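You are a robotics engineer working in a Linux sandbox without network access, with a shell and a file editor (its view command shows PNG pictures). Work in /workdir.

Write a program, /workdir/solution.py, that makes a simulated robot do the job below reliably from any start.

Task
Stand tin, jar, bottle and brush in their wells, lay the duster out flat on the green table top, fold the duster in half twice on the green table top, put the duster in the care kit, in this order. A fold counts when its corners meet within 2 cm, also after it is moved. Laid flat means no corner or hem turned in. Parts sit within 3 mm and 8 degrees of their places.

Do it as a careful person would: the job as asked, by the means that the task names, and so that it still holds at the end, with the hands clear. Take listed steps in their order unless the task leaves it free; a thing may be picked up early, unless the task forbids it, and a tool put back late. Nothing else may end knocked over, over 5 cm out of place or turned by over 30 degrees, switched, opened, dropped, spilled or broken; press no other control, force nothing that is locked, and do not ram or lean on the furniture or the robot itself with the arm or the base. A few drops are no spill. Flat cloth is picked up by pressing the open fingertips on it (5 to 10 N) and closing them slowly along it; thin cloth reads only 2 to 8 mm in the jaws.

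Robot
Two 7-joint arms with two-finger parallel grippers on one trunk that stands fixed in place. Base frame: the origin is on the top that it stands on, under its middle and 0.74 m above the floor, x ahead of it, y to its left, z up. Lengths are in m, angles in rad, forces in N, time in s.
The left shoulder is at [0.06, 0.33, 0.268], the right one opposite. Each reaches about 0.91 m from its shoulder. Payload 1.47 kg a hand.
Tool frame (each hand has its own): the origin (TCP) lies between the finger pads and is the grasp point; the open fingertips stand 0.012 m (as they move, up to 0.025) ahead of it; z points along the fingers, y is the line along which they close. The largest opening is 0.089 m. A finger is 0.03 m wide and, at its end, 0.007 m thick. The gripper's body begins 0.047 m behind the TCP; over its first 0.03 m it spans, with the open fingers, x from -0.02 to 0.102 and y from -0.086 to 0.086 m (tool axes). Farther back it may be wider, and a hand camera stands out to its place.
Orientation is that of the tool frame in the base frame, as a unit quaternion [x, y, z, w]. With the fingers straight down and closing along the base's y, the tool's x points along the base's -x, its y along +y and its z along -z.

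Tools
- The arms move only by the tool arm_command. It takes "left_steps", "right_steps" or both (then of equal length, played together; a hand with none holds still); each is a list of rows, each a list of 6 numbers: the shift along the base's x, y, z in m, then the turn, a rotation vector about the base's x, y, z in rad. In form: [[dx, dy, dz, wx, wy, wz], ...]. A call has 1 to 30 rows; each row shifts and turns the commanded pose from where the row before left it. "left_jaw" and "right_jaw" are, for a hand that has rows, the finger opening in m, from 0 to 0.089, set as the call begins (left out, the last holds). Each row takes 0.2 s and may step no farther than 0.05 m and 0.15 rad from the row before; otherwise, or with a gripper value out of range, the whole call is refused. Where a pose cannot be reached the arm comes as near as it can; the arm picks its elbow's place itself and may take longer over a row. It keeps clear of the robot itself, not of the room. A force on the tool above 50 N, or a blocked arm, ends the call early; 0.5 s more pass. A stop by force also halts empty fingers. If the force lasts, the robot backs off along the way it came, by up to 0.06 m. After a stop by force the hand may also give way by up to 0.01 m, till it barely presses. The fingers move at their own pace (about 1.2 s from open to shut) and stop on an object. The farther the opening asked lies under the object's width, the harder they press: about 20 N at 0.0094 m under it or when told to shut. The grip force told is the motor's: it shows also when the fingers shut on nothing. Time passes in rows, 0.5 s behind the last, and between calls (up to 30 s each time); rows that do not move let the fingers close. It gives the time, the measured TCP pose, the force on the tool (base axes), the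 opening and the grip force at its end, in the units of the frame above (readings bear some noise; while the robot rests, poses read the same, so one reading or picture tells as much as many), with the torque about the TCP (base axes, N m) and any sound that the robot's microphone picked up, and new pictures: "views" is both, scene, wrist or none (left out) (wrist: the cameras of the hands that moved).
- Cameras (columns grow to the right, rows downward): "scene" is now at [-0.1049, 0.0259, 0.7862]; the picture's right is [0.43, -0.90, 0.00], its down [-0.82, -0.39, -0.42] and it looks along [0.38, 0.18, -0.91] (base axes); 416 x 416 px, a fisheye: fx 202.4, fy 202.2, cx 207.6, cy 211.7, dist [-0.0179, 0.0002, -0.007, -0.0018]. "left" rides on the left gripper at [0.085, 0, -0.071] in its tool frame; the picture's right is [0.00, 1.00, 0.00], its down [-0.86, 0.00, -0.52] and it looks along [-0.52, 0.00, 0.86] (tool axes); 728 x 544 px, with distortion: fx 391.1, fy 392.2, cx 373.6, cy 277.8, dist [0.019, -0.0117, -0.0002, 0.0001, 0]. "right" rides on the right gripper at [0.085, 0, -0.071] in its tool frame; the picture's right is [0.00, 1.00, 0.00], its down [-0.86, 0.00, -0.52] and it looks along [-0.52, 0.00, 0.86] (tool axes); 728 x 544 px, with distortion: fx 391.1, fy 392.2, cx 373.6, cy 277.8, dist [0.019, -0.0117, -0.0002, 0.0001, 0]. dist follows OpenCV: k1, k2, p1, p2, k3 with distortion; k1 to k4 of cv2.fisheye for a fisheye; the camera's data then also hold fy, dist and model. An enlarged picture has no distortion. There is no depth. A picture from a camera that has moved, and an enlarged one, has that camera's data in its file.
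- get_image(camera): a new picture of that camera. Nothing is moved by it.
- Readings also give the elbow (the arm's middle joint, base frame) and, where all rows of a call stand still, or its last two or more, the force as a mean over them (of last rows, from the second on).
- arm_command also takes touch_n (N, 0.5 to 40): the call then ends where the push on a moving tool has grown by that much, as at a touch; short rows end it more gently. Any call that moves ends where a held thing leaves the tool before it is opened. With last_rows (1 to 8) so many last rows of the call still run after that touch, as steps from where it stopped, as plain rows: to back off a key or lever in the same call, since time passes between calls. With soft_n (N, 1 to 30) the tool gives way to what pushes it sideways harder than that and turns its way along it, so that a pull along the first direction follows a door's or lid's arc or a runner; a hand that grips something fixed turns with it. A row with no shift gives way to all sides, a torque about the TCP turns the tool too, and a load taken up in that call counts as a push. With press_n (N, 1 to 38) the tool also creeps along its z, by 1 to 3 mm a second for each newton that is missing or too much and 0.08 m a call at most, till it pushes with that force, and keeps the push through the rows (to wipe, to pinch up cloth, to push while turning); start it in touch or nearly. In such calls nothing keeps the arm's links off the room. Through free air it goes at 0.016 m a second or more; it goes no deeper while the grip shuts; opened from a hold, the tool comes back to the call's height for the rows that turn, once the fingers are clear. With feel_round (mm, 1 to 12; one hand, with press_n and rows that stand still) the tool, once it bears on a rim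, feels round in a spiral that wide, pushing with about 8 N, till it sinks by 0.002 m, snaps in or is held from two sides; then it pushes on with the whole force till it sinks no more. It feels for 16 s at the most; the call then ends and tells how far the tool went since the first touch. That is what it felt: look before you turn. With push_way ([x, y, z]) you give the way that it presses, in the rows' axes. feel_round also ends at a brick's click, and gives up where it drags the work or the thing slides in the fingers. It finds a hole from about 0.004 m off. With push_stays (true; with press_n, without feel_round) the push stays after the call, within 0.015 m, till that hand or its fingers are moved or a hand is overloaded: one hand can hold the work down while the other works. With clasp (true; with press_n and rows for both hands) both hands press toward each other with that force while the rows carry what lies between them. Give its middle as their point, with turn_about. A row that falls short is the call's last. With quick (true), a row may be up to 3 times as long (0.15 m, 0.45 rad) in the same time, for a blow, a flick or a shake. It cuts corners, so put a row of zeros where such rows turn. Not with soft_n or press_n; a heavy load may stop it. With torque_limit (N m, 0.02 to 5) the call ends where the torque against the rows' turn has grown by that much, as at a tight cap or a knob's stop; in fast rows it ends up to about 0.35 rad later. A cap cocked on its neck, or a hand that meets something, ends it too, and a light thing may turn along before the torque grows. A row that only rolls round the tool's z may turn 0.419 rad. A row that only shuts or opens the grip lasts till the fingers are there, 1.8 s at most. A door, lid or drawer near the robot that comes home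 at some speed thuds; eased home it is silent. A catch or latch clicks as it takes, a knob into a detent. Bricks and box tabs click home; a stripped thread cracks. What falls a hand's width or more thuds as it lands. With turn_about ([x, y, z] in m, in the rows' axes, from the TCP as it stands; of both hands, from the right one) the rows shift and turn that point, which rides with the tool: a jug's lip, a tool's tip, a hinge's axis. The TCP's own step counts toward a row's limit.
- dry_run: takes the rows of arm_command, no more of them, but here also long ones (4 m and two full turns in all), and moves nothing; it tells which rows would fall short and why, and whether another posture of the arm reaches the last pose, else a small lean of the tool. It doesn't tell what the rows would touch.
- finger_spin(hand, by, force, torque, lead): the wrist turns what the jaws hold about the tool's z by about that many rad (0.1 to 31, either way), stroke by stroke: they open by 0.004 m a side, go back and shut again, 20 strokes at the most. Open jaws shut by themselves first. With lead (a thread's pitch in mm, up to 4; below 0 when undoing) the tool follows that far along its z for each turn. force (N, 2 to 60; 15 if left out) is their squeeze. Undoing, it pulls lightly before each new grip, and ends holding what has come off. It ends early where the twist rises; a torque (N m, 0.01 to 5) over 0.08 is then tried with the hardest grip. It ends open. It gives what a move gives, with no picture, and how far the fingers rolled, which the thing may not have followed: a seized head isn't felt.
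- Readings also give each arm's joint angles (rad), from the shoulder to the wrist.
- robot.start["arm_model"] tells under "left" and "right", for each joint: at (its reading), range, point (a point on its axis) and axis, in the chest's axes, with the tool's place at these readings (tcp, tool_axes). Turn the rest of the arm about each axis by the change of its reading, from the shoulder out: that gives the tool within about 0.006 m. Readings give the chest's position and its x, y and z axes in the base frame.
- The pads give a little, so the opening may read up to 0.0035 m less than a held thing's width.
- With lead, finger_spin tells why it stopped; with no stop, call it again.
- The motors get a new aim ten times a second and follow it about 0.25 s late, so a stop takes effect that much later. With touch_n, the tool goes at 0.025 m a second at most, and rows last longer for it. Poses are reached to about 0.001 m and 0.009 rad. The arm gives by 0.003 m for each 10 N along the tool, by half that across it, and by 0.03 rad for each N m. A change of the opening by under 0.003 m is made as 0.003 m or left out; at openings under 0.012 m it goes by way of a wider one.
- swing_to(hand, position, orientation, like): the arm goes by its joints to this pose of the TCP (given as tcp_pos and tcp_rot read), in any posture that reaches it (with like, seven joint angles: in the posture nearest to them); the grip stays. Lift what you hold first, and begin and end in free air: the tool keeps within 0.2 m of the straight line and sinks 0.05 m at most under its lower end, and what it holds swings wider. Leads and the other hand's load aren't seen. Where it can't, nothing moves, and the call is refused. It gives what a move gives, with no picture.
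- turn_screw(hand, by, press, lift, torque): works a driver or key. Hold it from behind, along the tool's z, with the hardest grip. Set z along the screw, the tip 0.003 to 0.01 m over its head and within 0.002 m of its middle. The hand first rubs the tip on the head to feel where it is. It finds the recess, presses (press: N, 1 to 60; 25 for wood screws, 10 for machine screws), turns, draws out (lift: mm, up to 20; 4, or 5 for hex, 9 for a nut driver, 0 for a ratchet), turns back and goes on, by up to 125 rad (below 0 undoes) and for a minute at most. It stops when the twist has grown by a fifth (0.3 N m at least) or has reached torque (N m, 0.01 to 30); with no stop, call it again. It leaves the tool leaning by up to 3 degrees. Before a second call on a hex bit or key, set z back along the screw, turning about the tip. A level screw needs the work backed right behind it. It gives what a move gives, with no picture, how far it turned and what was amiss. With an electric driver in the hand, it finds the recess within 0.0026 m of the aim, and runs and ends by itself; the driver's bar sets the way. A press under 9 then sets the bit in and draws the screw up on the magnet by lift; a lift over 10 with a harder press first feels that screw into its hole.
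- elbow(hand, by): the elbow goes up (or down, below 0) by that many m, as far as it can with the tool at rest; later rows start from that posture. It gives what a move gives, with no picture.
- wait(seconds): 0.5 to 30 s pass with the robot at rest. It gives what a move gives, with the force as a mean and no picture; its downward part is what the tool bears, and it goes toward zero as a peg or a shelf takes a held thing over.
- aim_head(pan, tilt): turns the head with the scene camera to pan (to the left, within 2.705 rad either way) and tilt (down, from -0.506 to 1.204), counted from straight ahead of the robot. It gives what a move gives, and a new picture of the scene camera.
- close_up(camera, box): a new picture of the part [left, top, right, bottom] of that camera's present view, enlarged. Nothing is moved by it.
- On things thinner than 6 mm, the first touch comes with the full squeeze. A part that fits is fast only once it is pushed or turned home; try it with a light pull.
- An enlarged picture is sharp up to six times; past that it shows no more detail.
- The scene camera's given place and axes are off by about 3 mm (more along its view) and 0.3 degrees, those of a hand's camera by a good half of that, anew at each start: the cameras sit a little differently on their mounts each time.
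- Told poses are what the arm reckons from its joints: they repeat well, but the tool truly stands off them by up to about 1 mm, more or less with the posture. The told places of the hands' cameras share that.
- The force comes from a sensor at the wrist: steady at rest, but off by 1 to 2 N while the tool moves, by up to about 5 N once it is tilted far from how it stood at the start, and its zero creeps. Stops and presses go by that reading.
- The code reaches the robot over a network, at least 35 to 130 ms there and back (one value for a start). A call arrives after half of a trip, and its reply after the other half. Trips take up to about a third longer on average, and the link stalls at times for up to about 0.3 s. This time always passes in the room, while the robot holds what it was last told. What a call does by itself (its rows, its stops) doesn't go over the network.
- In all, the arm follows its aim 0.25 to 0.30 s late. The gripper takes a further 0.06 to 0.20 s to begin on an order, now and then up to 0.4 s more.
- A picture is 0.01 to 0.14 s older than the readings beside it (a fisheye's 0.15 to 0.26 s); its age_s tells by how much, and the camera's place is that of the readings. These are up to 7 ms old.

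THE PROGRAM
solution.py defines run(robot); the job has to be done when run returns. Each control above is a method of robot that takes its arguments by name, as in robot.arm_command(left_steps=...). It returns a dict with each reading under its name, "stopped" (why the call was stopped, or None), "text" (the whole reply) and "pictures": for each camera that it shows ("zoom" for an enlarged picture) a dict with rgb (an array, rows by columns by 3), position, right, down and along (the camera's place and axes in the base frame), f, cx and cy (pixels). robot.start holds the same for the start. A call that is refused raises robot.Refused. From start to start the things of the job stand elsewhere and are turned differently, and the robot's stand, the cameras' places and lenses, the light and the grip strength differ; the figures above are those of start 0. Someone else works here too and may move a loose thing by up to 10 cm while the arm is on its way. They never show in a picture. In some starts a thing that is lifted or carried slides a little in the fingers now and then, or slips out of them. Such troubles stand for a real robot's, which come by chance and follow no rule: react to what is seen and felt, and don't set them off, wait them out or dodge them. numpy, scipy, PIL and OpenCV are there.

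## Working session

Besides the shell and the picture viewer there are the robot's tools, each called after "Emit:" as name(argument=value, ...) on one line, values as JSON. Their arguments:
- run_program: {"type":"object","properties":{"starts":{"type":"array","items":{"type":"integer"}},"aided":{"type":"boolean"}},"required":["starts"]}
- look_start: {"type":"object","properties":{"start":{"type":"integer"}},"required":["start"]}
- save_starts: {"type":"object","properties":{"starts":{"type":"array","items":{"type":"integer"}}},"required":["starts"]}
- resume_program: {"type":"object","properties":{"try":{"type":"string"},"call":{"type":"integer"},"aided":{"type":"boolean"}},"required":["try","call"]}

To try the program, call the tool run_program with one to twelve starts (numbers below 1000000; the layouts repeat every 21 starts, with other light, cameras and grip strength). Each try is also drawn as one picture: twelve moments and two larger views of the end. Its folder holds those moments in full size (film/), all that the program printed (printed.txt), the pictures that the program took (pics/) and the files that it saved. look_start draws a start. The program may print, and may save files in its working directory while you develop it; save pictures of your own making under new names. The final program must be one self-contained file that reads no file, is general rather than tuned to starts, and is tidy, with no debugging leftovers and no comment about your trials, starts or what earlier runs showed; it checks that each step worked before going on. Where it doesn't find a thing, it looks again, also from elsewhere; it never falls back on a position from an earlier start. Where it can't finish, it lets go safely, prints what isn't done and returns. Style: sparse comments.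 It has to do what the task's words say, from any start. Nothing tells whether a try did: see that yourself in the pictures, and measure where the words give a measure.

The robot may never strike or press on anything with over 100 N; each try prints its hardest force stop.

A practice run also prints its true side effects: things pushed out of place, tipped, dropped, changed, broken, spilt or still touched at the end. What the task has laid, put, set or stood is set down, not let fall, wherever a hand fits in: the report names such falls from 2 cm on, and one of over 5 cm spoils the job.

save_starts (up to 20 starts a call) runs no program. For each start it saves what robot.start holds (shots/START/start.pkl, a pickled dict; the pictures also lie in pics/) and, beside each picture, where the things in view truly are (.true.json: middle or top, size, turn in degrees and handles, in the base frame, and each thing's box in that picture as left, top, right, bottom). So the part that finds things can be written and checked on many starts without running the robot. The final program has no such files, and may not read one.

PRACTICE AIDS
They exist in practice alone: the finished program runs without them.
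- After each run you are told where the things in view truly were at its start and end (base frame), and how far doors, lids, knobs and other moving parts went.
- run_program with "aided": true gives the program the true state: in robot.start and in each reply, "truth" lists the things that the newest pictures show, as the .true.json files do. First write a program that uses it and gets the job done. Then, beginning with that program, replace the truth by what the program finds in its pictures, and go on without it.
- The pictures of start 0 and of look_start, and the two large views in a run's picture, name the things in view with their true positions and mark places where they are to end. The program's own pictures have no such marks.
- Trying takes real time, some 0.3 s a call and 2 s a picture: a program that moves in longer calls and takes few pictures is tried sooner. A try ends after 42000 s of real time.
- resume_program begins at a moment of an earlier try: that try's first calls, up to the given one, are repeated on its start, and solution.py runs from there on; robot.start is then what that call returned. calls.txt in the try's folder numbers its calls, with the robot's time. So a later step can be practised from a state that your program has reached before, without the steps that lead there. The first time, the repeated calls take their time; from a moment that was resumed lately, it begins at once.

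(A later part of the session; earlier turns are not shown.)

```bash
cd /workdir && cat src/10_head.py src/20_arm.py src/30_rig.py
```

```text
"""Pack a leather care kit: four things into their wells, then the duster laid flat, folded twice and put in."""
import contextlib
import copy
import functools
import itertools

import cv2
import numpy as np
from scipy import ndimage
from scipy.optimize import least_squares
from scipy.spatial.distance import cdist
from scipy.spatial.transform import Rotation

HANDS = ("left", "right")
UP = np.array([0.0, 0.0, 1.0])
STILL = [0.0] * 6


class Retry(Exception):
    """A step went wrong in a way that a new look may mend."""


class GiveUp(Exception):
    """The job cannot be finished."""


def other(hand):
    return "right" if hand == "left" else "left"


def wrap(angle):
    return (angle + np.pi) % (2 * np.pi) - np.pi


def norm(v):
    return float(np.linalg.norm(v))


def unit(v):
    return np.asarray(v, float) / (np.linalg.norm(v, axis=-1, keepdims=True) + 1e-12)


def heading(angle):
    return np.array([np.cos(angle), np.sin(angle)])


def angle_of(v):
    return float(np.arctan2(v[1], v[0]))


def perp(v):
    v = np.asarray(v)
    return np.stack([-v[..., 1], v[..., 0]], -1)


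def cross2(a, b):
    return a[..., 0] * b[..., 1] - a[..., 1] * b[..., 0]


def at(xy, z):
    xy = np.asarray(xy, float)[..., :2]
    return np.concatenate([xy, np.broadcast_to(z, xy.shape[:-1])[..., None]], -1)


def turned(rotvec):
    return cv2.Rodrigues(np.asarray(rotvec, float))[0]


def rotvec_of(R):
    return Rotation.from_matrix(R).as_rotvec()


def placed(points, pose):
    """Points of a thing's own frame, for the thing at pose (x, y, yaw)."""
    points = np.array(points, float)
    points[..., :2] = points[..., :1] * heading(pose[2]) + points[..., 1:2] * perp(heading(pose[2])) + pose[:2]
    return points


def local(points, pose):
    d = np.asarray(points, float)[..., :2] - pose[:2]
    return np.stack([d @ heading(pose[2]), d @ perp(heading(pose[2]))], -1)


def down(yaw, pitch=0.0):
    """Fingers down, the camera's side toward yaw; pitch tips the fingers toward that side."""
    return turned(yaw * UP) @ turned([0, -pitch, 0]) @ np.diag([1.0, -1.0, -1.0])


def upright(xy, yaw=0.0, z=0.0):
    return at(xy, z), turned(yaw * UP)


def lean(R):
    return float(np.arccos(np.clip(abs(R[2, 2]), 0, 1)))


def compose(a, b):
    return a[0] + a[1] @ b[0], a[1] @ b[1]


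def inverse(a):
    return -a[1].T @ a[0], a[1].T


def tip_length(opening):
    return np.sqrt(0.055 ** 2 - (opening / 2 - 0.009) ** 2) - 0.03


# ---------------------------------------------------------------- arms and clearance

def beads(*bars):
    """Spheres (x, y, z, radius) along bars given as (start, end, radius, count)."""
    return np.vstack([np.c_[np.linspace(a, b, n), np.full(n, r)] for a, b, r, n in bars])


def hand_spheres(p, R, opening):
    w, tip = opening / 2, tip_length(opening)
    bars = [((0.045, 0, -0.095), (0.075, 0, -0.078), 0.01, 3), ((0.086, 0, -0.066), (0.086, 0, -0.066), 0.021, 1),
            ((0, -0.02, -0.105), (0, 0.02, -0.105), 0.04, 2)]
    for s in (-1, 1):
        bars += [((-0.011, s * (w + 0.003), tip - 0.004), (0.011, s * (w + 0.003), tip - 0.004), 0.004, 4),
                 ((-0.008, s * (w + 0.006), tip - 0.02), (0.008, s * (w + 0.006), tip - 0.02), 0.008, 2),
                 ((0, s * (w + 0.012), tip - 0.04), (0, s * (w + 0.024), tip - 0.064), 0.015, 3),
                 ((0, s * (w / 2 + 0.044), -0.068), (0, s * 0.045, -0.09), 0.018, 2)]
    s = beads(*bars)
    s[:, :3] = s[:, :3] @ R.T + p
    return s


TRUNK = beads(((0, 0, 0.03), (0, 0, 0.09), 0.05, 3), ((0.04, 0, 0.12), (0.04, 0, 0.12), 0.035, 1),
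              ((-0.005, 0, 0.13), (-0.11, 0, 0.76), 0.028, 18))
ARM_BEADS = 27
LENS = np.array([0.085, 0.0, -0.071])


def gap(a, b):
    return float((cdist(a[:, :3], b[:, :3]) - a[:, 3:] - b[:, 3]).min()) if len(a) and len(b) else 1.0


class Arm:
    def __init__(self, model, chest):
        self.q0, self.limits = np.array(model["at"]), np.array(model["range"])
        self.points, self.axes = np.array(model["point"]) + chest, unit(model["axis"])
        self.tcp = np.array(model["tcp"]) + chest
        self.tool = Rotation.from_matrix(np.array(model["tool_axes"]).T).as_matrix()
        self.shoulder = self.points[1]
        self.side = np.sign(self.shoulder[1])

    def fk(self, q):
        R, t, P, A = np.eye(3), np.zeros(3), np.empty((7, 3)), np.empty((7, 3))
        for i in range(7):
            P[i], A[i] = R @ self.points[i] + t, R @ self.axes[i]
            R = R @ turned(self.axes[i] * (q[i] - self.q0[i]))
            t = P[i] - R @ self.points[i]
        return R @ self.tcp + t, R @ self.tool, P, A

    def bearing(self, p):
        return angle_of(np.asarray(p)[:2] - self.shoulder[:2])

    def reach(self, p):
        return norm(np.asarray(p)[:2] - self.shoulder[:2])

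    def converge(self, q, p, R, swivel=None, rounds=6):
        """Least joint motion from q to the pose; with swivel, the elbow leans that far toward the trunk."""
        for _ in range(rounds):
            p0, R0, P, A = self.fk(q)
            J = np.vstack([np.cross(A, p0 - P).T, 0.3 * A.T])
            e = np.r_[p - p0, 0.3 * cv2.Rodrigues(R @ R0.T)[0].ravel()]
            if swivel is not None:
                ahead = unit(P[5] - P[1])
                normal = turned(self.side * swivel * ahead) @ unit(np.cross(UP, ahead))
                J = np.vstack([J, 0.3 * (np.cross(A, P[3] - P) @ normal) * (np.arange(7) < 3)])
                e = np.r_[e, -0.2 * normal @ (P[3] - P[1])]
            if norm(e) < 3e-4:
                return q
            dq = J.T @ np.linalg.solve(J @ J.T + 1e-5 * np.eye(len(e)), e)
            q = q + dq * min(1.0, 0.4 / np.abs(dq).max())
        return None

    def posture(self, p, R, swivel):
        """Elbow-up joint angles for a pose, or None."""
        wrist = p - 0.247 * R[:, 2]
        far = np.clip(self.reach(wrist) / 0.65, 0, 1)
        q = np.array([-self.side * self.bearing(wrist), 1.6 * far ** 2 - 0.7, 0.0, 2.9 - 1.7 * far, 0.0, 1.0, 0.0])
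        q[6] = rotvec_of(self.fk(q)[1].T @ R)[2] * np.sign(self.axes[6] @ self.tool[:, 2])
        q = self.converge(q, p, R, swivel, 30)
        if q is None:
            return None
        q = np.r_[wrap(q[:3]), q[3], wrap(q[4]), q[5], wrap(q[6])]
        flipped = np.r_[wrap(q[0] + np.pi), -q[1], wrap(q[2] + np.pi), q[3:]]
        return min((q, flipped), key=lambda v: abs(v[0]) + abs(v[2]))

    def swivel(self, q):
        P = self.fk(q)[2]
        ahead = unit(P[5] - P[1])
        aside = unit(np.cross(UP, ahead))
        return self.side * np.arctan2((P[1] - P[3]) @ aside, (P[3] - P[1]) @ np.cross(ahead, aside))

    def tucked(self, q):
        """The left elbow can swing out to the wall or in to the trunk: a posture nearer the middle, or None."""
        swivel = self.swivel(q) if self.side > 0 else 0.0
        if abs(q[1]) < 0.4 and swivel > (0.15 if q[3] < 2.85 else 0.35):
            return self.converge(q, *self.fk(q)[:2], swivel + 0.2 + 0.7 * (0.4 - abs(q[1])), 20)
        if swivel > 0.7 and gap(self.spheres(q, 0.0)[0][5:], TRUNK) < 0.052:
            return self.converge(q, *self.fk(q)[:2], swivel - 0.18, 20)

    def advance(self, q, p, R):
        tucked = self.tucked(q)
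        return self.converge(q if tucked is None else tucked, p, R)

    def slack(self, q):
        return float(min((q - self.limits[:, 0]).min(), (self.limits[:, 1] - q).min(), q[3] - 0.5, 3.13 - q[3]))

    def spheres(self, q, opening):
        """Spheres of the upper arm, of the forearm and of the hand."""
        p, R, P, A = self.fk(q)
        S, E, W = P[1], P[3], P[5]
        up, fore = unit(P[2] - S), A[4] * np.sign(A[4] @ (W - E))
        s, e, bend = -0.095 * self.side * A[1], 0.095 * self.side * A[3], W - 0.26 * fore
        upper = beads((at(S, 0.04), S, 0.048, 6), (S + s, S + s + 0.11 * up, 0.046, 3),
                      (S + 0.13 * up, E, 0.048, 4), (E + e / 2, E + e, 0.046, 2))
        lower = beads((bend + e, bend, 0.045, 3), (W - 0.2 * fore, W, 0.044, 5),
                      (P[6] - 0.09 * R[:, 2], P[6] + 0.02 * R[:, 2], 0.041, 4))
        return upper, lower, hand_spheres(p, R, opening)


def line(start, *stops, step=0.04, turn=0.13, long_way=False, least=1):
    """Poses along straight legs, without the start; long_way turns the other way about the vertical."""
    poses, (p0, R0) = [], start
    for p, R in stops:
        yaw = wrap(angle_of(R[:, 1]) - angle_of(R0[:, 1]))
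        if long_way and abs(yaw) > 0.5:
            yaw -= 2 * np.pi * np.sign(yaw)
        rest = rotvec_of(turned(-yaw * UP) @ R @ R0.T)
        n = int(max(least, np.ceil(norm(p - p0) / step), np.ceil((np.hypot(yaw, norm(rest)) + abs(rest[2])) / turn)))
        poses += [(p0 + (p - p0) * t, turned(yaw * t * UP) @ turned(rest * t) @ R0) for t in np.arange(1, n + 1) / n]
        p0, R0 = p, R
    return poses


def together(start, *stops, **pace):
    """Paths of equal length for the hands of these {hand: pose} stops."""
    paths = {hand: [] for hand in start}
    for a, b in zip((start,) + stops, stops):
        count = max(len(line(a[hand], b[hand], **pace)) for hand in start)
        for hand in start:
            paths[hand] += line(a[hand], b[hand], least=count, **pace)
    return paths


KIT_HALF, KIT_TOP = np.array([0.1525, 0.102]), 0.03
TRAY, TRAY_HALF, TRAY_FLOOR = np.array([0.0505, 0.0]), np.array([0.095, 0.095]), 0.005
INSERT, INSERT_HALF, INSERT_TOP = np.array([-0.0985, 0.0]), np.array([0.047, 0.095]), 0.024
WELL_FLOOR, WELL_PLAY = 0.012, 0.00075


class Rig:
    """The robot, with what is known of the room and moves that keep clear of it."""

    def __init__(self, robot):
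        self.robot, self.state = robot, dict(robot.start)
        chest = np.array(self.state["chest position"])
        self.arms = {h: Arm(self.state["arm_model"][h], chest) for h in HANDS}
        self.aims = {hand: self.pose(hand) for hand in HANDS}
        self.table, self.edges = None, []
        self.kit, self.berth, self.leeway = None, 0.0, 0.0
        self.things = {}

    def call(self, name, **arguments):
        reply = getattr(self.robot, name)(**arguments)
        self.state.update(reply)
        if "clock" in reply:
            for hand in HANDS:
                self.follow(hand, reply.get("stopped") or "press_n" in arguments)
        if "passed its limit" in reply["text"]:
            hand = "left" if "(left hand)" in reply["text"] else "right"
            self.things[f"bump {len(self.things)}"] = hand_spheres(*self.pose(hand), self.opening(hand))
            raise Retry(f"the {hand} hand met something")
        if "was blocked" in reply["text"]:
            raise Retry("an arm was blocked")
        return reply

    def follow(self, hand, lost):
        """Rows add to the commanded pose, and the readings scatter round it: keep a mean."""
        (p, R), (now, S) = self.aims[hand], self.pose(hand)
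        turn = rotvec_of(S @ R.T)
        share = 1.0 if lost or norm(now - p) > 0.0025 or norm(turn) > 0.02 else 0.25
        self.aims[hand] = p + share * (now - p), turned(share * turn) @ R

    def pose(self, hand):
        return np.array(self.state[hand + "_tcp_pos"]), Rotation.from_quat(self.state[hand + "_tcp_rot"]).as_matrix()

    def joints(self, hand):
        return np.array(self.state[hand + "_joint angles"])

    def opening(self, hand):
        return self.state[hand + "_opening"]

    def force(self, hand):
        return np.array(self.state[hand + "_contact_force"])

    @property
    def edge(self):
        """Where the table top ends, ahead."""
        return np.median(self.edges[-3:]) if self.edges else self.table[1] + 0.005

    def ground(self, s):
        """Height of what lies under each sphere."""
        if self.kit is None:
            return np.zeros(len(s))
        where, r = local(s, self.kit), s[:, 3:]
        height = np.where((np.abs(where) < KIT_HALF + r + self.berth).all(1), KIT_TOP, 0.0)
        height[(np.abs(where - TRAY) < TRAY_HALF - r).all(1)] = TRAY_FLOOR
        height[(np.abs(where - INSERT) < INSERT_HALF - r).all(1)] = INSERT_TOP
        return np.where(s[:, 0] - s[:, 3] > self.edge, -0.1, height)

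    def room(self, hand, q, opening, partner=None, ignore=None):
        """Spare clearance of a posture, below zero where it is too near to anything."""
        arm = self.arms[hand]
        upper, lower, tool = arm.spheres(q, opening)
        if partner is None:
            partner = self.body(other(hand))
        moving = np.vstack([upper[5:], lower, tool])
        things = [s for name, s in self.things.items() if name != ignore]
        wide = min(self.table[3] - 0.005 - (moving[:, 1] + moving[:, 3]).max(),
                   gap(moving, TRUNK) - 0.015, gap(upper[5:], TRUNK) - 0.032, gap(moving, partner) - 0.01,
                   gap(tool, partner[:ARM_BEADS]) - 0.035, gap(moving[:-len(tool)], partner[ARM_BEADS:]) - 0.035,
                   gap(np.vstack([lower[3:], tool]), upper[:9]) - 0.01)
        return min(wide + self.leeway, (arm.slack(q) - 0.04) / 10,
                   (tool[:, :2] - tool[:, 3:] - [-0.06, min(self.table[2], -0.4) - 0.11]).min(),
                   self.table[1] + 0.18 - (tool[:, 0] + tool[:, 3]).max(),
                   gap(tool, np.vstack(things)) - 0.004 if things else 1.0,
                   (tool[:, 2] - tool[:, 3] * 0.9 - self.ground(tool)).min() + 0.002,
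                   (lower[:, 2] - lower[:, 3] - self.ground(lower)).min() - 0.025)

    def body(self, hand, q=None, opening=None):
        return np.vstack(self.arms[hand].spheres(self.joints(hand) if q is None else q,
                                                 self.opening(hand) if opening is None else opening))

    def trace(self, hand, q, poses, opening, partner=None, ignore=None):
        """The postures along a path, or None if one is out of reach or too near to something."""
        partner = self.body(other(hand)) if partner is None else partner
        floor, postures = min(0.0, self.room(hand, q, opening, partner, ignore) - 0.001), []
        for p, R in poses:
            q = self.arms[hand].advance(q, p, R)
            if q is None or self.room(hand, q, opening, partner, ignore) < floor:
                return None
            postures.append(q)
        return postures

    def trace_both(self, paths, start=None, opening=None, strict=False, give=0.0):
        """The postures at the end of paths played together, or None."""
        def room():
            return min(self.room(hand, q[hand], opening or self.opening(hand), self.body(other(hand), q[other(hand)], opening))
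                       for hand in paths)

        q = {hand: self.joints(hand) for hand in HANDS} | (start or {})
        floor = 0.0 if strict else min(-give, room() - 0.001)
        for poses in zip(*paths.values()):
            for hand, pose in zip(paths, poses):
                q[hand] = self.arms[hand].advance(q[hand], *pose)
                if q[hand] is None:
                    return None
            if room() < floor:
                return None
        return q

    def postures(self, hand, p, R, opening, partner=None, ignore=None):
        for swivel in (0.8, 1.0, 0.55, 0.3, 0.0, -0.3) if hand == "left" else (0.0, -0.35, 0.35, -0.7, 0.7):
            q = self.arms[hand].posture(p, R, swivel)
            if q is None:
                return
            if self.room(hand, q, opening, partner, ignore) >= 0:
                yield q

    def set_elbow(self, hand, q):
        now, wanted = (self.arms[hand].fk(v)[2][3, 2] for v in (self.joints(hand), q))
        self.call("elbow", hand=hand, by=float(wanted - now))

    def rows_ahead(self, path):
        """Tuck the left elbow in if need be; gives how many poses of its path it can follow before it needs that again."""
        arm, q = self.arms["left"], self.joints("left")
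        tucked = arm.tucked(q)
        if tucked is not None and self.room("left", tucked, self.opening("left")) > -0.01:
            self.set_elbow("left", tucked)
            q = self.joints("left")
        limit, slack = max(self.table[3], self.leftmost(q) + 0.002), min(-0.01, arm.slack(q) - 0.02)
        for count, pose in enumerate(path, 1):
            q = arm.converge(q, *pose)
            if q is None or self.leftmost(q) > limit or arm.slack(q) < slack:
                if count == 1:
                    raise Retry("the left arm could meet the wall")
                return count - 1
            if arm.tucked(q) is not None:
                return count
        return len(path)

    def leftmost(self, q):
        spheres = self.body("left", q)[5:ARM_BEADS]
        return (spheres[:, 1] + spheres[:, 3]).max()

    def glide(self, paths, jaws=None, **options):
        """Follow poses with one hand or both; the paths are of equal length."""
        stops = [dict(zip(paths, poses)) for poses in zip(*paths.values())]
        paths = together({hand: self.aims[hand] for hand in paths}, *stops, step=0.049, turn=0.148)
        while True:
            count = self.rows_ahead(paths["left"][:30]) if "left" in paths else 30
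            arguments = {hand + "_jaw": float(w) for hand, w in (jaws or {}).items()}
            for hand, path in paths.items():
                chain = [self.aims[hand]] + path[:count]
                rows = np.array([np.r_[b[0] - a[0], rotvec_of(b[1] @ a[1].T)] for a, b in zip(chain, chain[1:])])
                rows[0] /= max(1.0, norm(rows[0, :3]) / 0.0495, norm(rows[0, 3:]) / 0.149)
                arguments[hand + "_steps"], self.aims[hand] = rows.tolist(), chain[-1]
            reply = self.call("arm_command", **arguments, **options)
            paths, jaws = {hand: path[count:] for hand, path in paths.items()}, None
            if reply["stopped"] or not all(paths.values()):
                return reply

    def move(self, hand, p, R=None, step=0.04, jaw=None, **options):
        start = self.aims[hand]
        path = line(start, (np.asarray(p, float), start[1] if R is None else R), step=step)
        return self.glide({hand: path}, None if jaw is None else {hand: jaw}, **options)

    def shift(self, hand, by, **options):
        return self.move(hand, self.aims[hand][0] + by, **options)

    def set_jaws(self, jaws, rows=1, **options):
        arguments = {hand + "_steps": [STILL] * rows for hand in jaws}
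        return self.call("arm_command", **arguments, **{hand + "_jaw": float(w) for hand, w in jaws.items()}, **options)

    def arrived(self, hand, p, R, within=0.006):
        now = self.pose(hand)
        return norm(now[0] - p) < within and norm(rotvec_of(now[1] @ R.T)) < 0.06

    def travel(self, hand, p, R, jaw=None, suits=lambda q: True):
        """Take an empty hand to a pose, in a posture that suits what is to follow. False if there is no way."""
        def go(*goal):
            return self.go_straight(hand, *goal) or self.go_by_joints(hand, *goal)

        def squeeze(*goal):
            self.leeway = 0.01
            try:
                return go(*goal)
            finally:
                self.leeway = 0.0

        arm, goal = self.arms[hand], (np.asarray(p, float), R, jaw, suits)
        if go(*goal):
            return True
        if not any(suits(q) for q in self.postures(hand, *goal[:2], jaw or self.opening(hand))):
            return False
        hubs = [(at(arm.shoulder[:2] + 0.36 * heading(way), 0.25), down(way)) for way in (arm.bearing(p), -0.2 * arm.side)]
        return (self.get_clear(hand) and go(*goal) or any(go(*hub) and go(*goal) for hub in hubs)
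                or squeeze(*goal) or any(squeeze(*hub) and squeeze(*goal) for hub in hubs))

    def get_clear(self, hand):
        """Ease a cramped arm away from what it is near, by small moves. False if none was needed or found."""
        def room(q):
            return -1.0 if q is None else self.room(hand, q, self.opening(hand)) + 0.002 * min(arm.slack(q), 0.4)

        arm, moved = self.arms[hand], False
        for _ in range(6):
            (p, R), q = self.aims[hand], self.joints(hand)
            steps = [(p + 0.02 * unit(way), R) for way in itertools.product((-1, 0, 1), (-1, 0, 1), (0, 1)) if any(way)]
            step = max(steps + [(p, turned(yaw * UP) @ R) for yaw in (-0.25, 0.25)],
                       key=lambda pose: room(arm.converge(q, *pose)) + 0.05 * pose[0][2])
            raised = arm.converge(q, p, R, arm.swivel(q) - np.clip(arm.swivel(q), -0.2, 0.2), 20) if abs(arm.swivel(q)) > 0.35 else q
            gains = [room(v) - room(q) for v in (arm.converge(q, *step), raised)]
            if room(q) > 0.02 or max(gains) < 0.001:
                break
            moved = True
            if gains[0] > gains[1]:
                self.move(hand, *step)
            else:
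                self.set_elbow(hand, raised)
        return moved

    def go_straight(self, hand, p, R, jaw=None, suits=lambda q: True):
        start, opening = self.pose(hand), max(self.opening(hand), jaw or 0.0)
        near = norm(start[0][:2] - p[:2]) < 0.03 and norm(rotvec_of(R @ start[1].T)) < 0.4
        for level, long_way in itertools.product((0.0,) * near + (0.14, 0.22), (False, True)):
            top = max(level, min(start[0][2], p[2]))
            stops = [(at(start[0], top), start[1])] * bool(start[0][2] < top - 0.005)
            stops += [(at(p, top), R)] * bool(p[2] < top - 0.005)
            path = line(start, *stops, (p, R), long_way=long_way)
            postures = self.trace(hand, self.joints(hand), path, opening)
            if postures and self.room(hand, postures[-1], jaw or opening) >= 0 and suits(postures[-1]):
                self.glide({hand: path}, None if jaw is None else {hand: jaw})
                return self.arrived(hand, p, R) and suits(self.joints(hand))
        return False

    def go_by_joints(self, hand, p, R, jaw=None, suits=lambda q: True):
        opening = jaw or self.opening(hand)
        for level in (0.17, 0.24, 0.32):
            top = (at(p, max(p[2], level)), R)
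            descent = line(top, (p, R))
            for q in self.postures(hand, *top, opening):
                postures = self.trace(hand, q, descent, opening)
                if postures and suits(postures[-1]) and self.swing(hand, q, *top, level):
                    if self.trace(hand, self.joints(hand), descent, opening):
                        self.move(hand, p, R, jaw=jaw)
                        return self.arrived(hand, p, R) and suits(self.joints(hand))
        return False

    def swing(self, hand, goal, p, R, level):
        start, opening, partner = self.pose(hand), self.opening(hand), self.body(other(hand))
        rise = line(start, (at(start[0], max(start[0][2], level)), start[1]))
        postures = self.trace(hand, self.joints(hand), rise, opening)
        if not postures:
            return False
        q, arm = postures[-1], self.arms[hand]
        floor = min(0.0, self.room(hand, q, opening) - 0.002)
        for t in np.linspace(0, 1, 14):
            between = q + t * (goal - q)
            if self.room(hand, between, opening, partner) < floor or arm.fk(between)[0][2] < 0.13:
                return False
        if start[0][2] < level - 0.005:
            self.glide({hand: rise})
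        try:
            self.call("swing_to", hand=hand, position=p.tolist(), like=goal.tolist(),
                      orientation=Rotation.from_matrix(R).as_quat().tolist())
        except self.robot.Refused:
            return False
        return self.arrived(hand, p, R)
```

```bash
cd /workdir && sed -n 1,400p src/40_view.py; cat src/45_models.py src/50_lookout.py; tail -n 12 src/30_rig.py
```

```text
# ---------------------------------------------------------------- pictures

TABLE_GREEN = np.float32([112, 140, 117])
# Bands of log(red / green), log(blue / green) and brightness, once the table has been given its true colour.
COLOURS = {
    "table": ((-0.40, -0.11), (-0.36, -0.03), (45, 230)),
    "cream": ((0.00, 0.18), (-0.42, -0.11), (50, 330)),
    "well": ((0.00, 0.40), (-0.70, -0.10), (15, 200)),
    "leather": ((0.18, 1.00), (-0.50, 0.00), (10, 150)),
    "label": ((-0.07, 0.09), (-0.17, 0.02), (150, 330)),
    "white": ((-0.11, 0.09), (-0.20, 0.08), (90, 330)),
    "black": ((-0.15, 0.15), (-0.20, 0.20), (-20, 145)),
    "yellow": ((-0.04, 0.24), (-1.60, -0.36), (105, 330)),
    "amber": ((0.35, 1.50), (-2.00, -0.40), (15, 125)),
    "band": ((-1.60, -0.30), (-0.70, -0.10), (15, 150)),
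    "wood": ((0.095, 0.30), (-0.50, -0.18), (100, 330)),
    "tan": ((-0.04, 0.30), (-0.50, -0.07), (70, 330)),
    "orange": ((0.24, 1.20), (-2.50, -0.52), (30, 330)),
    "warm": ((0.08, 1.20), (-2.50, 0.00), (30, 330)),
}


def within(value, band, soft):
    return np.clip(np.minimum(value - band[0], band[1] - value) / soft + 0.5, 0, 1)


class View:
    def __init__(self, picture, mount=np.zeros(6)):
        axes = Rotation.from_matrix(np.array([picture[k] for k in ("right", "down", "along")]).T).as_matrix()
        self.eye, self.axes = picture["position"] + axes @ mount[:3], axes @ turned(mount[3:])
        self.focal = np.array([picture["f"], picture.get("fy", picture["f"])])
        self.centre = np.array([picture["cx"], picture["cy"]])
        self.dist, self.fisheye = picture.get("dist", np.zeros(5)), picture.get("model") == "fisheye"
        rgb = picture["rgb"].astype(np.float32) + 1
        green = (rgb[..., 1] > 1.1 * rgb[..., 0]) & (rgb[..., 1] > 1.04 * rgb[..., 2]) & (rgb[..., 1] > 70) \
            & (rgb[..., 1] < 1.5 * rgb[..., 0])
        self.gain = TABLE_GREEN / np.median(rgb[green], 0) if green.mean() > 0.01 else np.ones(3, np.float32)
        self.rgb = rgb * self.gain
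        self.grey, self.red = self.rgb.mean(2), 3 * (self.rgb[..., 0] - self.rgb[..., 1])
        r, g, b = cv2.split(cv2.GaussianBlur(self.rgb, (0, 0), 0.7))
        self.tones = np.log(r / g), np.log(b / g), (r + g + b) / 3
        self.maps, self.clear = {"any": np.ones_like(self.grey)}, np.ones_like(self.grey)

    def behind(self, spheres):
        """The same view, with what these spheres hide left out."""
        view, turns = copy.copy(self), np.linspace(0, 2 * np.pi, 12, endpoint=False)[:, None]
        view.clear = self.clear.copy()
        for sphere in spheres:
            way = sphere[:3] - self.eye
            if norm(way) > 1.2 * sphere[3] and way @ self.axes[:, 2] > 0.3 * norm(way):
                a = unit(np.cross(way, self.axes[:, 0] + 0.01))
                rim = sphere[:3] + 1.1 * sphere[3] * (np.cos(turns) * a + np.sin(turns) * np.cross(unit(way), a))
                cv2.fillConvexPoly(view.clear, self.project(rim).clip(-3000, 3000).round().astype(np.int32), 0.0)
        return view

    def colour(self, name):
        if name not in self.maps:
            if name.startswith("not "):
                self.maps[name] = 1 - self.colour(name[4:])
            else:
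                bands = zip(self.tones, COLOURS[name], (0.05, 0.07, 30))
                self.maps[name] = np.prod([within(*band) for band in bands], 0)
        return self.maps[name]

    def project(self, points):
        c, k = (np.asarray(points, float) - self.eye) @ self.axes, self.dist
        if self.fisheye:
            r = np.hypot(c[..., :1], c[..., 1:2]) + 1e-12
            t = np.minimum(np.arctan2(r, c[..., 2:]), 1.6)
            n = c[..., :2] / r * t * np.polyval([k[3], k[2], k[1], k[0], 1], t * t)
        else:
            n = c[..., :2] / np.maximum(c[..., 2:], 1e-4)
            r2 = np.minimum((n * n).sum(-1, keepdims=True), 2.5)
            tangential = np.array([k[3], k[2]])
            n = n * (np.polyval([k[4], k[1], k[0], 1], r2) + 2 * (n @ tangential)[..., None]) + r2 * tangential
        return n * self.focal + self.centre

    def pixels(self, image, uv, outside=0.0):
        shape = uv.shape[:-1]
        flat = np.clip(uv.reshape(-1, 2), -9, 9999).astype(np.float32)
        padded = np.resize(flat, (len(flat) // 512 + 1, 512, 2))
        values = cv2.remap(image, padded, None, cv2.INTER_LINEAR, borderValue=outside)
        return values.reshape((-1,) + image.shape[2:])[:len(flat)].reshape(shape + image.shape[2:])

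    def sample(self, name, points):
        """How far the points have this colour, and how far they are in sight."""
        uv = self.project(points)
        seen = self.pixels(self.clear, uv)
        return self.pixels(self.colour(name), uv) * seen, seen


class Edge:
    """A line on a thing, with the way to its brighter (or redder) side and the colours on either side."""

    def __init__(self, points, toward, bright, dark, shown=True, red=False):
        keep = np.broadcast_to(shown, len(points))
        self.points, self.along = points[keep], unit(np.gradient(points, axis=0))[keep]
        self.toward = np.broadcast_to(toward, points.shape)[keep]
        self.bright, self.dark, self.red = bright, dark, red

    def seek(self, view, p, R, reach):
        """Model points in sight, their normals in the picture, where the edge lies and whether it was found."""
        world = self.points @ R.T + p
        uv = view.project(world)
        along = unit(view.project(world + 1e-4 * self.along @ R.T) - uv)
        normal = perp(along)
        normal *= np.sign(((view.project(world + 1e-4 * self.toward @ R.T) - uv) * normal).sum(1))[:, None]
        offsets = np.arange(-reach - 4, reach + 4.1, 0.5)
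        across = uv[:, None] + offsets[:, None] * normal[:, None]
        clear = view.pixels(view.clear, across)[:, np.abs(offsets) <= 4].min(1) > 0.99
        profile = sum(view.pixels(view.red if self.red else view.grey, across + k * along[:, None]) for k in (-1.5, 0, 1.5)) / 3
        stroke = self.dark == "stroke"
        slope = ndimage.gaussian_filter1d(profile, 2.0, axis=1, order=1 + stroke, mode="nearest") * (1 + 3 * stroke)
        probe = int(np.clip(0.004 * view.focal[0] / norm(world[0] - view.eye), 4, 6))
        score = np.sqrt(np.maximum(slope, 0)) * np.roll(view.pixels(view.colour(self.bright), across), -probe, 1)
        score *= np.roll(view.pixels(view.colour(self.bright if stroke else self.dark), across), probe, 1)
        score *= (slope >= np.roll(slope, 1, 1)) & (slope >= np.roll(slope, -1, 1)) & (np.abs(offsets) <= reach)
        best = (score * (1 - 0.4 * np.abs(offsets) / reach)).argmax(1).clip(1, len(offsets) - 2)
        rows = np.arange(len(uv))
        a, b, c = (slope[rows, best + k] for k in (-1, 0, 1))
        offset = offsets[best] + 0.25 * np.clip((a - c) / (a - 2 * b + c - 1e-9), -1, 1)
        found = (score[rows, best] > 0.6) & (b > 0.8)
        return [v[clear] for v in (self.points, normal, uv + offset[:, None] * normal, found)]


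def fit_edges(view, model, p, R, spread, reaches=(14, 6, 3), axes=np.eye(3)):
    """Refine a pose by a model's edges. Gives the pose, the share of edge points in sight that agree, their count."""
    def pose(x):
        return p + axes @ x[:3], turned(axes @ x[3:]) @ R

    def misses(x):
        q, S = pose(x)
        return ((view.project(points[found] @ S.T + q) - targets[found]) * normals[found]).sum(1)

    x, spread = np.zeros(6), np.asarray(spread, float)
    for reach in reaches:
        q, S = pose(x)
        parts = [edge.seek(view, q, S, reach) for edge in model((view.eye - q) @ S) if len(edge.points)]
        points, normals, targets, found = (np.concatenate(part) for part in zip(*parts))
        if found.sum() < 8:
            return p, R, 0.0, 0
        for _ in range(6):
            miss = misses(x)
            J = np.array([(misses(x + 1e-6 * e) - miss) / 1e-6 for e in np.eye(6)]).T
            weight = 1 / (miss ** 2 + (reach / 5) ** 2)
            x = x - np.linalg.solve(J.T * weight @ J + np.diag(spread ** -2), J.T * weight @ miss + x / spread ** 2)
    agree = int((np.abs(misses(x)) < 1.5).sum())
    return *pose(x), agree / len(found), agree


def plan_grid(centre, half, cell):
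    steps = [np.arange(-round(h / cell), round(h / cell) + 1) * cell for h in np.broadcast_to(half, 2)]
    return np.stack(np.meshgrid(*steps, indexing="ij"), -1) + centre


def match(view, patches, size, yaws, grid, base=0.0, count=3):
    """The best places (score, x, y, yaw) for a pattern of patches, each given as (height, colour, outline test)."""
    cell = grid[1, 0, 0] - grid[0, 0, 0]
    offsets, score = plan_grid(0.0, size, cell), np.ones((len(yaws),) + grid.shape[:2], np.float32)
    for z, colour, covers in patches:
        hits, seen = view.sample(colour, at(grid, base + z))
        for k, yaw in enumerate(yaws):
            kernel = covers(local(offsets, np.array([0, 0, yaw]))).astype(np.float32)
            hit, shown = (cv2.filter2D(m, -1, kernel / kernel.sum(), borderType=cv2.BORDER_CONSTANT) for m in (hits, seen))
            score[k] *= np.maximum(hit, 0) / np.maximum(shown, 0.6)
    best, places = score.max(0), []
    for _ in range(count):
        i = np.unravel_index(best.argmax(), best.shape)
        places.append((float(best[i]), np.r_[grid[i], yaws[score[:, i[0], i[1]].argmax()]]))
        best[np.linalg.norm(grid - grid[i], axis=-1) < 0.025] = 0
    return places


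# ---------------------------------------------------------------- the things, each in its own frame

def ring(radius, z, count=60):
    out = at(heading(np.linspace(0, 2 * np.pi, count, endpoint=False)).T, 0.0)
    return radius * out + z * UP, out


def rounded_box(half, corner, z, spacing=0.002):
    centres = (np.array(half) - corner) * np.array([[1, 1], [-1, 1], [-1, -1], [1, -1]])
    points, normals = [], []
    for k, (centre, following) in enumerate(zip(centres, np.roll(centres, -1, 0))):
        out = heading((k + np.linspace(0, 1, 7)) * np.pi / 2).T
        run = np.linspace(centre, following, int(norm(centre - following) / spacing) + 2)[1:-1]
        points += [centre + corner * out, run + corner * out[-1]]
        normals += [out, np.tile(out[-1], (len(run), 1))]
    return at(np.vstack(points), z), at(np.vstack(normals), 0.0)


def facing(points, normals, eye, least=0.2):
    return (unit(at(eye - points, 0.0)) * normals).sum(1) > least


def annulus(inner, outer):
    return lambda p: np.abs(np.linalg.norm(p, axis=-1) - (inner + outer) / 2) <= (outer - inner) / 2


def box(half, centre=0.0):
    return lambda p: (np.abs(p - centre) <= half).all(-1)


def frame(half, width):
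    return lambda p: box(np.add(half, width))(p) & ~box(half)(p)


def tin_edges(eye):
    return [Edge(*ring(0.0205, 0.02835), "label", "stroke")]


def jar_edges(eye):
    disc, out = ring(0.01715, 0.0423)
    edges = [Edge(disc, -out, "yellow", "not yellow")]
    if norm(eye[:2]) > 0.35 * eye[2]:
        for radius, z, way in ((0.02035, 0.0299, -UP), (0.0205, 0.0018, UP)):
            points = ring(radius, z)[0]
            edges.append(Edge(points, way, "amber", "not amber", facing(points, out, eye, 0.5), red=True))
    return edges


def bottle_edges(eye):
    neck, out = ring(0.00937, 0.0679, 40)
    edges = [Edge(neck, -UP, "white", "black", facing(neck, out, eye))]
    if norm(eye[:2]) < 0.25 * eye[2]:
        shoulder, out = ring(0.017, 0.057)
        return edges + [Edge(shoulder, -out, "white", "not white")]
    for z, way in ((0.016, -UP), (0.0498, UP)):
        points, out = ring(0.01724, z)
        edges.append(Edge(points, way, "white", "band", facing(points, out, eye, 0.4)))
    for side in (-1, 1):
        out = at(heading(angle_of(eye) + side * np.arccos(0.00937 / max(norm(eye[:2]), 0.01))), 0.0)
        edges.append(Edge(0.00937 * out + np.linspace(0.07, 0.08, 6)[:, None] * UP, out, "not black", "black"))
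    return edges


def brush_edges(eye):
    top, out = rounded_box((0.03755, 0.017), 0.0084, 0.0358)
    low = at(top, 0.0182)
    return [Edge(top, -out, "tan", "any", ~facing(top, out, eye, -0.05), red=True),
            Edge(low, UP - out, "tan", "not wood", facing(low, out, eye, 0.05))]


class Item:
    def __init__(self, name, width, length, height, well, tip, edges, patches, bars):
        self.name, self.width, self.length, self.height = name, width, length, height
        self.well, self.tip, self.edges, self.patches = np.array(well), tip, edges, patches
        self.round, self.beads = width == length, beads(*bars)
        self.yaws = np.zeros(1) if self.round else np.arange(0, np.pi, np.pi / 18)

    def spheres(self, p, R):
        return np.c_[self.beads[:, :3] @ R.T + p, self.beads[:, 3]]


def hoop(radius, z, bead):
    return [(p, p, bead, 1) for p in ring(radius - bead, z, 10)[0]]


ITEMS = [
    Item("tin", 0.052, 0.052, 0.028, (-0.0865, -0.062), 0.017, tin_edges,
         [(0.028, "label", annulus(0, 0.022)), (0.028, "not label", annulus(0.029, 0.035))],
         hoop(0.026, 0.009, 0.009) + hoop(0.026, 0.02, 0.009) + [((0, 0, 0.014), (0, 0, 0.014), 0.014, 1)]),
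    Item("jar", 0.041, 0.041, 0.042, (-0.0765, 0.064), 0.023, jar_edges,
         [(0.042, "yellow", annulus(0, 0.016)), (0.042, "not yellow", annulus(0.02, 0.026))],
         hoop(0.0205, 0.009, 0.009) + hoop(0.0205, 0.034, 0.009) + [((0, 0, 0.021), (0, 0, 0.021), 0.0205, 1)]),
    Item("bottle", 0.034, 0.034, 0.084, (-0.1225, 0.066), 0.033, bottle_edges,
         [(0.083, "black", annulus(0, 0.007)), (0.061, "white", annulus(0.011, 0.0155)),
          (0.058, "not white", annulus(0.021, 0.027))],
         [((0, 0, 0.015), (0, 0, 0.051), 0.0175, 4), ((0, 0, 0.068), (0, 0, 0.076), 0.0105, 2)]),
    Item("brush", 0.034, 0.075, 0.036, (-0.0985, 0.001), 0.021, brush_edges,
         [(0.036, "wood", box((0.034, 0.014))), (0.03, "not wood", frame((0.042, 0.022), 0.008))],
         [((-0.029, y, z), (0.029, y, z), 0.0095, 6) for y in (-0.008, 0.008) for z in (0.009, 0.027)]),
]


def in_well(p, spare=0.0):
    return np.any([annulus(0, item.width / 2 + spare)(p - item.well) if item.round else
                   box((item.length / 2 + spare, item.width / 2 + spare), item.well)(p) for item in ITEMS], 0)


KIT_PATCHES = [(TRAY_FLOOR, "cream", box(TRAY_HALF - 0.012, TRAY)),
               (0.028, "leather", frame(KIT_HALF - 0.008, 0.009)),
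               (0.028, "leather", box((0.004, 0.09), (-0.048, 0))),
               (INSERT_TOP, "cream", lambda p: box(INSERT_HALF - 0.004, INSERT)(p) & ~in_well(p, 0.002))]


def kit_edges(eye, filled=()):
    rim, out = rounded_box(KIT_HALF, 0.015, KIT_TOP - 0.0001, 0.004)
    foot, straight = at(rim - 0.0005 * out, 0.0), np.abs(out).max(1) > 0.999
    edges = [Edge(rim, -out, "leather", "table", straight & ~facing(rim, out, eye, -0.03), red=True),
             Edge(foot, UP, "leather", "table", straight & facing(foot, out, eye, 0.03), red=True)]
    for item in (item for item in ITEMS if item.name not in filled):
        if item.round:
            (points, out), shown = ring(item.width / 2 + WELL_PLAY, INSERT_TOP, 48), True
        else:
            points, out = rounded_box(np.array([item.length, item.width]) / 2 + WELL_PLAY, 1e-4, INSERT_TOP, 0.003)
            shown = np.abs(out).max(1) > 0.999
        edges.append(Edge(points + at(item.well, 0.0), out, "cream", "well", shown))
    for centre, half, floor in ((INSERT, INSERT_HALF, INSERT_TOP), (TRAY, TRAY_HALF, TRAY_FLOOR)):
        corners = centre + half * np.array([[-1, -1], [1, -1], [1, 1], [-1, 1]])
        for start, end in zip(corners, np.roll(corners, -1, 0)):
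            inward = perp(unit(end - start))
            points = np.linspace(start, end, int(norm(end - start) / 0.004))[2:-2]
            edges.append(Edge(at(points, floor if (eye[:2] - start) @ inward > 0 else KIT_TOP), at(inward, 0.0),
                              "cream", "leather"))
    return edges


# ---------------------------------------------------------------- finding things

PARKED = {"left": ([0.36, 0.24, 0.33], down(0.0, 0.35)), "right": ([0.33, -0.385, 0.33], down(0.0, 0.35))}
OUTLOOKS = [("right", [0.33, -0.2, 0.42], down(0.0, 0.05)), ("right", [0.33, -0.2, 0.36], down(0.0, 0.6)),
            ("right", [0.27, -0.06, 0.33], down(0.6, 0.1)), ("right", [0.3, -0.36, 0.3], down(-0.2, -0.1)),
            ("left", [0.36, 0.2, 0.38], down(0.0, 0.1)), ("right", [0.45, -0.2, 0.3], down(1.2, 0.3)),
            ("right", [0.4, -0.25, 0.3], down(-1.2, 0.3))]


class Lookout(Rig):
    def __init__(self, robot):
        super().__init__(robot)
        self.poses, self.filled, self.mounts = {}, set(), {}
        self.cloth, self.green = np.zeros((0, 2)), False
        self.chance = np.random.default_rng(0)

    def view(self, reply, camera):
        view = View(reply["pictures"][camera], self.mounts.get(camera, np.zeros(6)))
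        return view.behind(np.vstack([self.body(hand) for hand in HANDS] + [TRUNK]))

    def look(self, camera):
        return self.view(self.call("get_image", camera=camera), camera)

    def extend_table(self, view):
        grid = plan_grid([0.3, 0.0], 0.8, 0.005)
        self.green = self.green | ndimage.binary_opening(view.sample("table", at(grid, 0.0))[0] > 0.7, iterations=3)
        labels = ndimage.label(ndimage.binary_dilation(self.green, iterations=10))[0] * self.green
        points = grid[self.green & (labels == np.bincount(labels[self.green], minlength=1).argmax())]
        if len(points) > 4000:
            self.table = np.percentile(points, [0.3, 99.7], axis=0).T.ravel()

    def find_edge(self, view):
        """Note where the green ends in a view from above, along the lines that nothing lies on."""
        xs = self.table[1] + np.arange(-0.04, 0.03, 0.0005)
        points = at(np.stack(np.meshgrid(xs, np.arange(-0.15, 0.45, 0.004)), -1), 0.0)
        (green, seen), cloth = view.sample("table", points), view.sample("orange", points)[0]
        free = (seen.min(1) > 0.99) & (cloth.max(1) < 0.5) & (green[:, :20].min(1) > 0.5) & (green[:, -10:].max(1) < 0.5)
        if free.sum() > 20 and view.eye[0] < self.table[1] - 0.03:
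            self.edges.append(np.median(xs[(green[free] > 0.5).sum(1)]))

    def find_table(self):
        self.extend_table(self.view(self.state, "scene"))
        for pan in (0.0, 0.7, -0.7):
            if self.table is None:
                self.extend_table(self.view(self.call("aim_head", pan=pan, tilt=1.15), "scene"))
        if self.table is None:
            raise GiveUp("the green table top is not in sight")

    def table_grid(self, cell):
        x0, x1, y0, y1 = self.table
        return plan_grid([(x0 + x1) / 2, (y0 + y1) / 2], [(x1 - x0) / 2 + 0.02, (y1 - y0) / 2 + 0.02], cell)

    def park(self, hand):
        return self.arrived(hand, *PARKED[hand], 0.02) or self.travel(hand, *PARKED[hand])

    def outlook(self, hand, p, R):
        parked = self.park(other(hand))
        if not self.travel(hand, p, R) or not parked:
            self.park(other(hand))
            self.travel(hand, p, R)
        return self.look(hand)

    def fit_kit(self, view):
        """The kit's pose as this view has it, or None; the known pose follows."""
        view = view.behind([s for spheres in self.things.values() for s in spheres])

        def guesses():
            if self.kit is not None:
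                yield self.kit
            for _, place in match(view, KIT_PATCHES, 0.19, np.arange(90) * np.pi / 45, self.table_grid(0.004)):
                yield place

        best = None, None, 0.0, 0
        for guess in guesses():
            fit = fit_edges(view, lambda eye: kit_edges(eye, self.filled), *upright(guess, guess[2]),
                            [0.01, 0.01, 0.005, 0.005, 0.005, 0.1], (16, 16, 8, 4, 3))
            if fit[2] > best[2] and (fit[2] > 0.6 and fit[3] > 45 or fit[2] > 0.5 and fit[3] > 120):
                best = fit
            if best[2] > 0.8:
                break
        p, R = best[:2]
        if p is None:
            return None
        self.kit = np.r_[p[:2], angle_of(R[:, 0])]
        for item in (item for item in ITEMS if item.name in self.filled):
            self.note(item, upright(placed(item.well, self.kit), self.kit[2], WELL_FLOOR))
        return p, R

    def calibrate(self, hand, spot):
        """Find how the hand's camera sits on its mount, from views of the kit with the wrist turned."""
        corners, sightings = at(INSERT / 2 + 0.1 * heading(np.arange(4) * np.pi / 2).T, INSERT_TOP), []
        for turn in (0.0, 1.4, -1.4):
            if self.travel(hand, at(spot, 0.19), down(self.arms[hand].bearing(spot) + turn)):
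                view = self.look(hand)
                kit = self.fit_kit(view)
                if kit:
                    sightings.append((view, (corners @ kit[1].T + kit[0] - view.eye) @ view.axes))

        def misses(x):
            seen = [view.eye + (x[:3] + c @ turned(x[3:6]).T) @ view.axes.T for view, c in sightings]
            return np.r_[(np.array(seen) - placed(corners, x[6:])).ravel() / 0.0004, x[:6] / 0.003]

        if sightings:
            fit = least_squares(misses, np.r_[np.zeros(6), self.kit])
            print('mount', (fit.x[:6] * 1000).round(1), len(sightings), np.abs(fit.fun[:-6]).max())
            if np.abs(fit.fun[:-6]).max() < 4:
                self.mounts[hand], self.kit = fit.x[:6], fit.x[6:]

    def note(self, item, pose):
        self.poses[item.name], self.things[item.name] = pose, item.spheres(*pose)

    def forget(self, item):
        self.poses.pop(item.name, None)
        self.things.pop(item.name, None)

    def find(self, view, item, grid):
        """Where the item stands upright in this view, on the table or in the kit; None if it is not seen."""
        best, pose = 0.0, None
        known = self.poses.get(item.name)
        places = match(view, item.patches, 0.06, item.yaws, grid, count=4)
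        for score, place in places + ([(0.5, np.r_[known[0][:2], angle_of(known[1][:, 0])])] if known else []):
            if score < 0.2 or place[0] < 0.0:
                continue
            base = 0.0
            if self.kit is not None and box(KIT_HALF)(local(place[:2], self.kit)):
                base = WELL_FLOOR if box(INSERT_HALF, INSERT)(local(place[:2], self.kit)) else TRAY_FLOOR
            ray = at(place, item.height) - view.eye
            guess = upright(place[:2] + ray[:2] * base / ray[2], place[2], base)
            p, R, share, count = fit_edges(view, item.edges, *guess, [0.005, 0.005, 0.003, 0.005, 0.005, 0.1], (10, 5, 3))
            if share > 0.6 and count >= 24 and share + 0.3 * score > best:
                best, pose = share + 0.3 * score, upright(p, angle_of(R[:, 0]), base)
        return pose

    def survey(self, wanted):
        """Look over the table till the kit and the wanted items are found."""
        missing = {item.name for item in wanted} | {"kit"}
        for number, outlook in enumerate(OUTLOOKS):
            view = self.outlook(*outlook)
            self.extend_table(view)
            if "kit" in missing and self.fit_kit(view):
                missing.remove("kit")
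            for item in ITEMS:
                if item.name not in self.filled and (number == 0 or item.name in missing):
                    pose = self.find(view, item, self.table_grid(0.002))
                    if pose:
                        self.note(item, pose)
                        missing.discard(item.name)
            if number == 0:
                grid = self.table_grid(0.01)
                self.cloth = grid[ndimage.binary_opening(view.sample("orange", at(grid, 0.015))[0] > 0.5, iterations=2)]
            if not missing:
                break
        return missing


            if self.room(hand, between, opening, partner) < floor or arm.fk(between)[0][2] < 0.13:
                return False
        if start[0][2] < level - 0.005:
            self.glide({hand: rise})
        try:
            self.call("swing_to", hand=hand, position=p.tolist(), like=goal.tolist(),
                      orientation=Rotation.from_matrix(R).as_quat().tolist())
        except self.robot.Refused:
            return False
        return self.arrived(hand, p, R)
```

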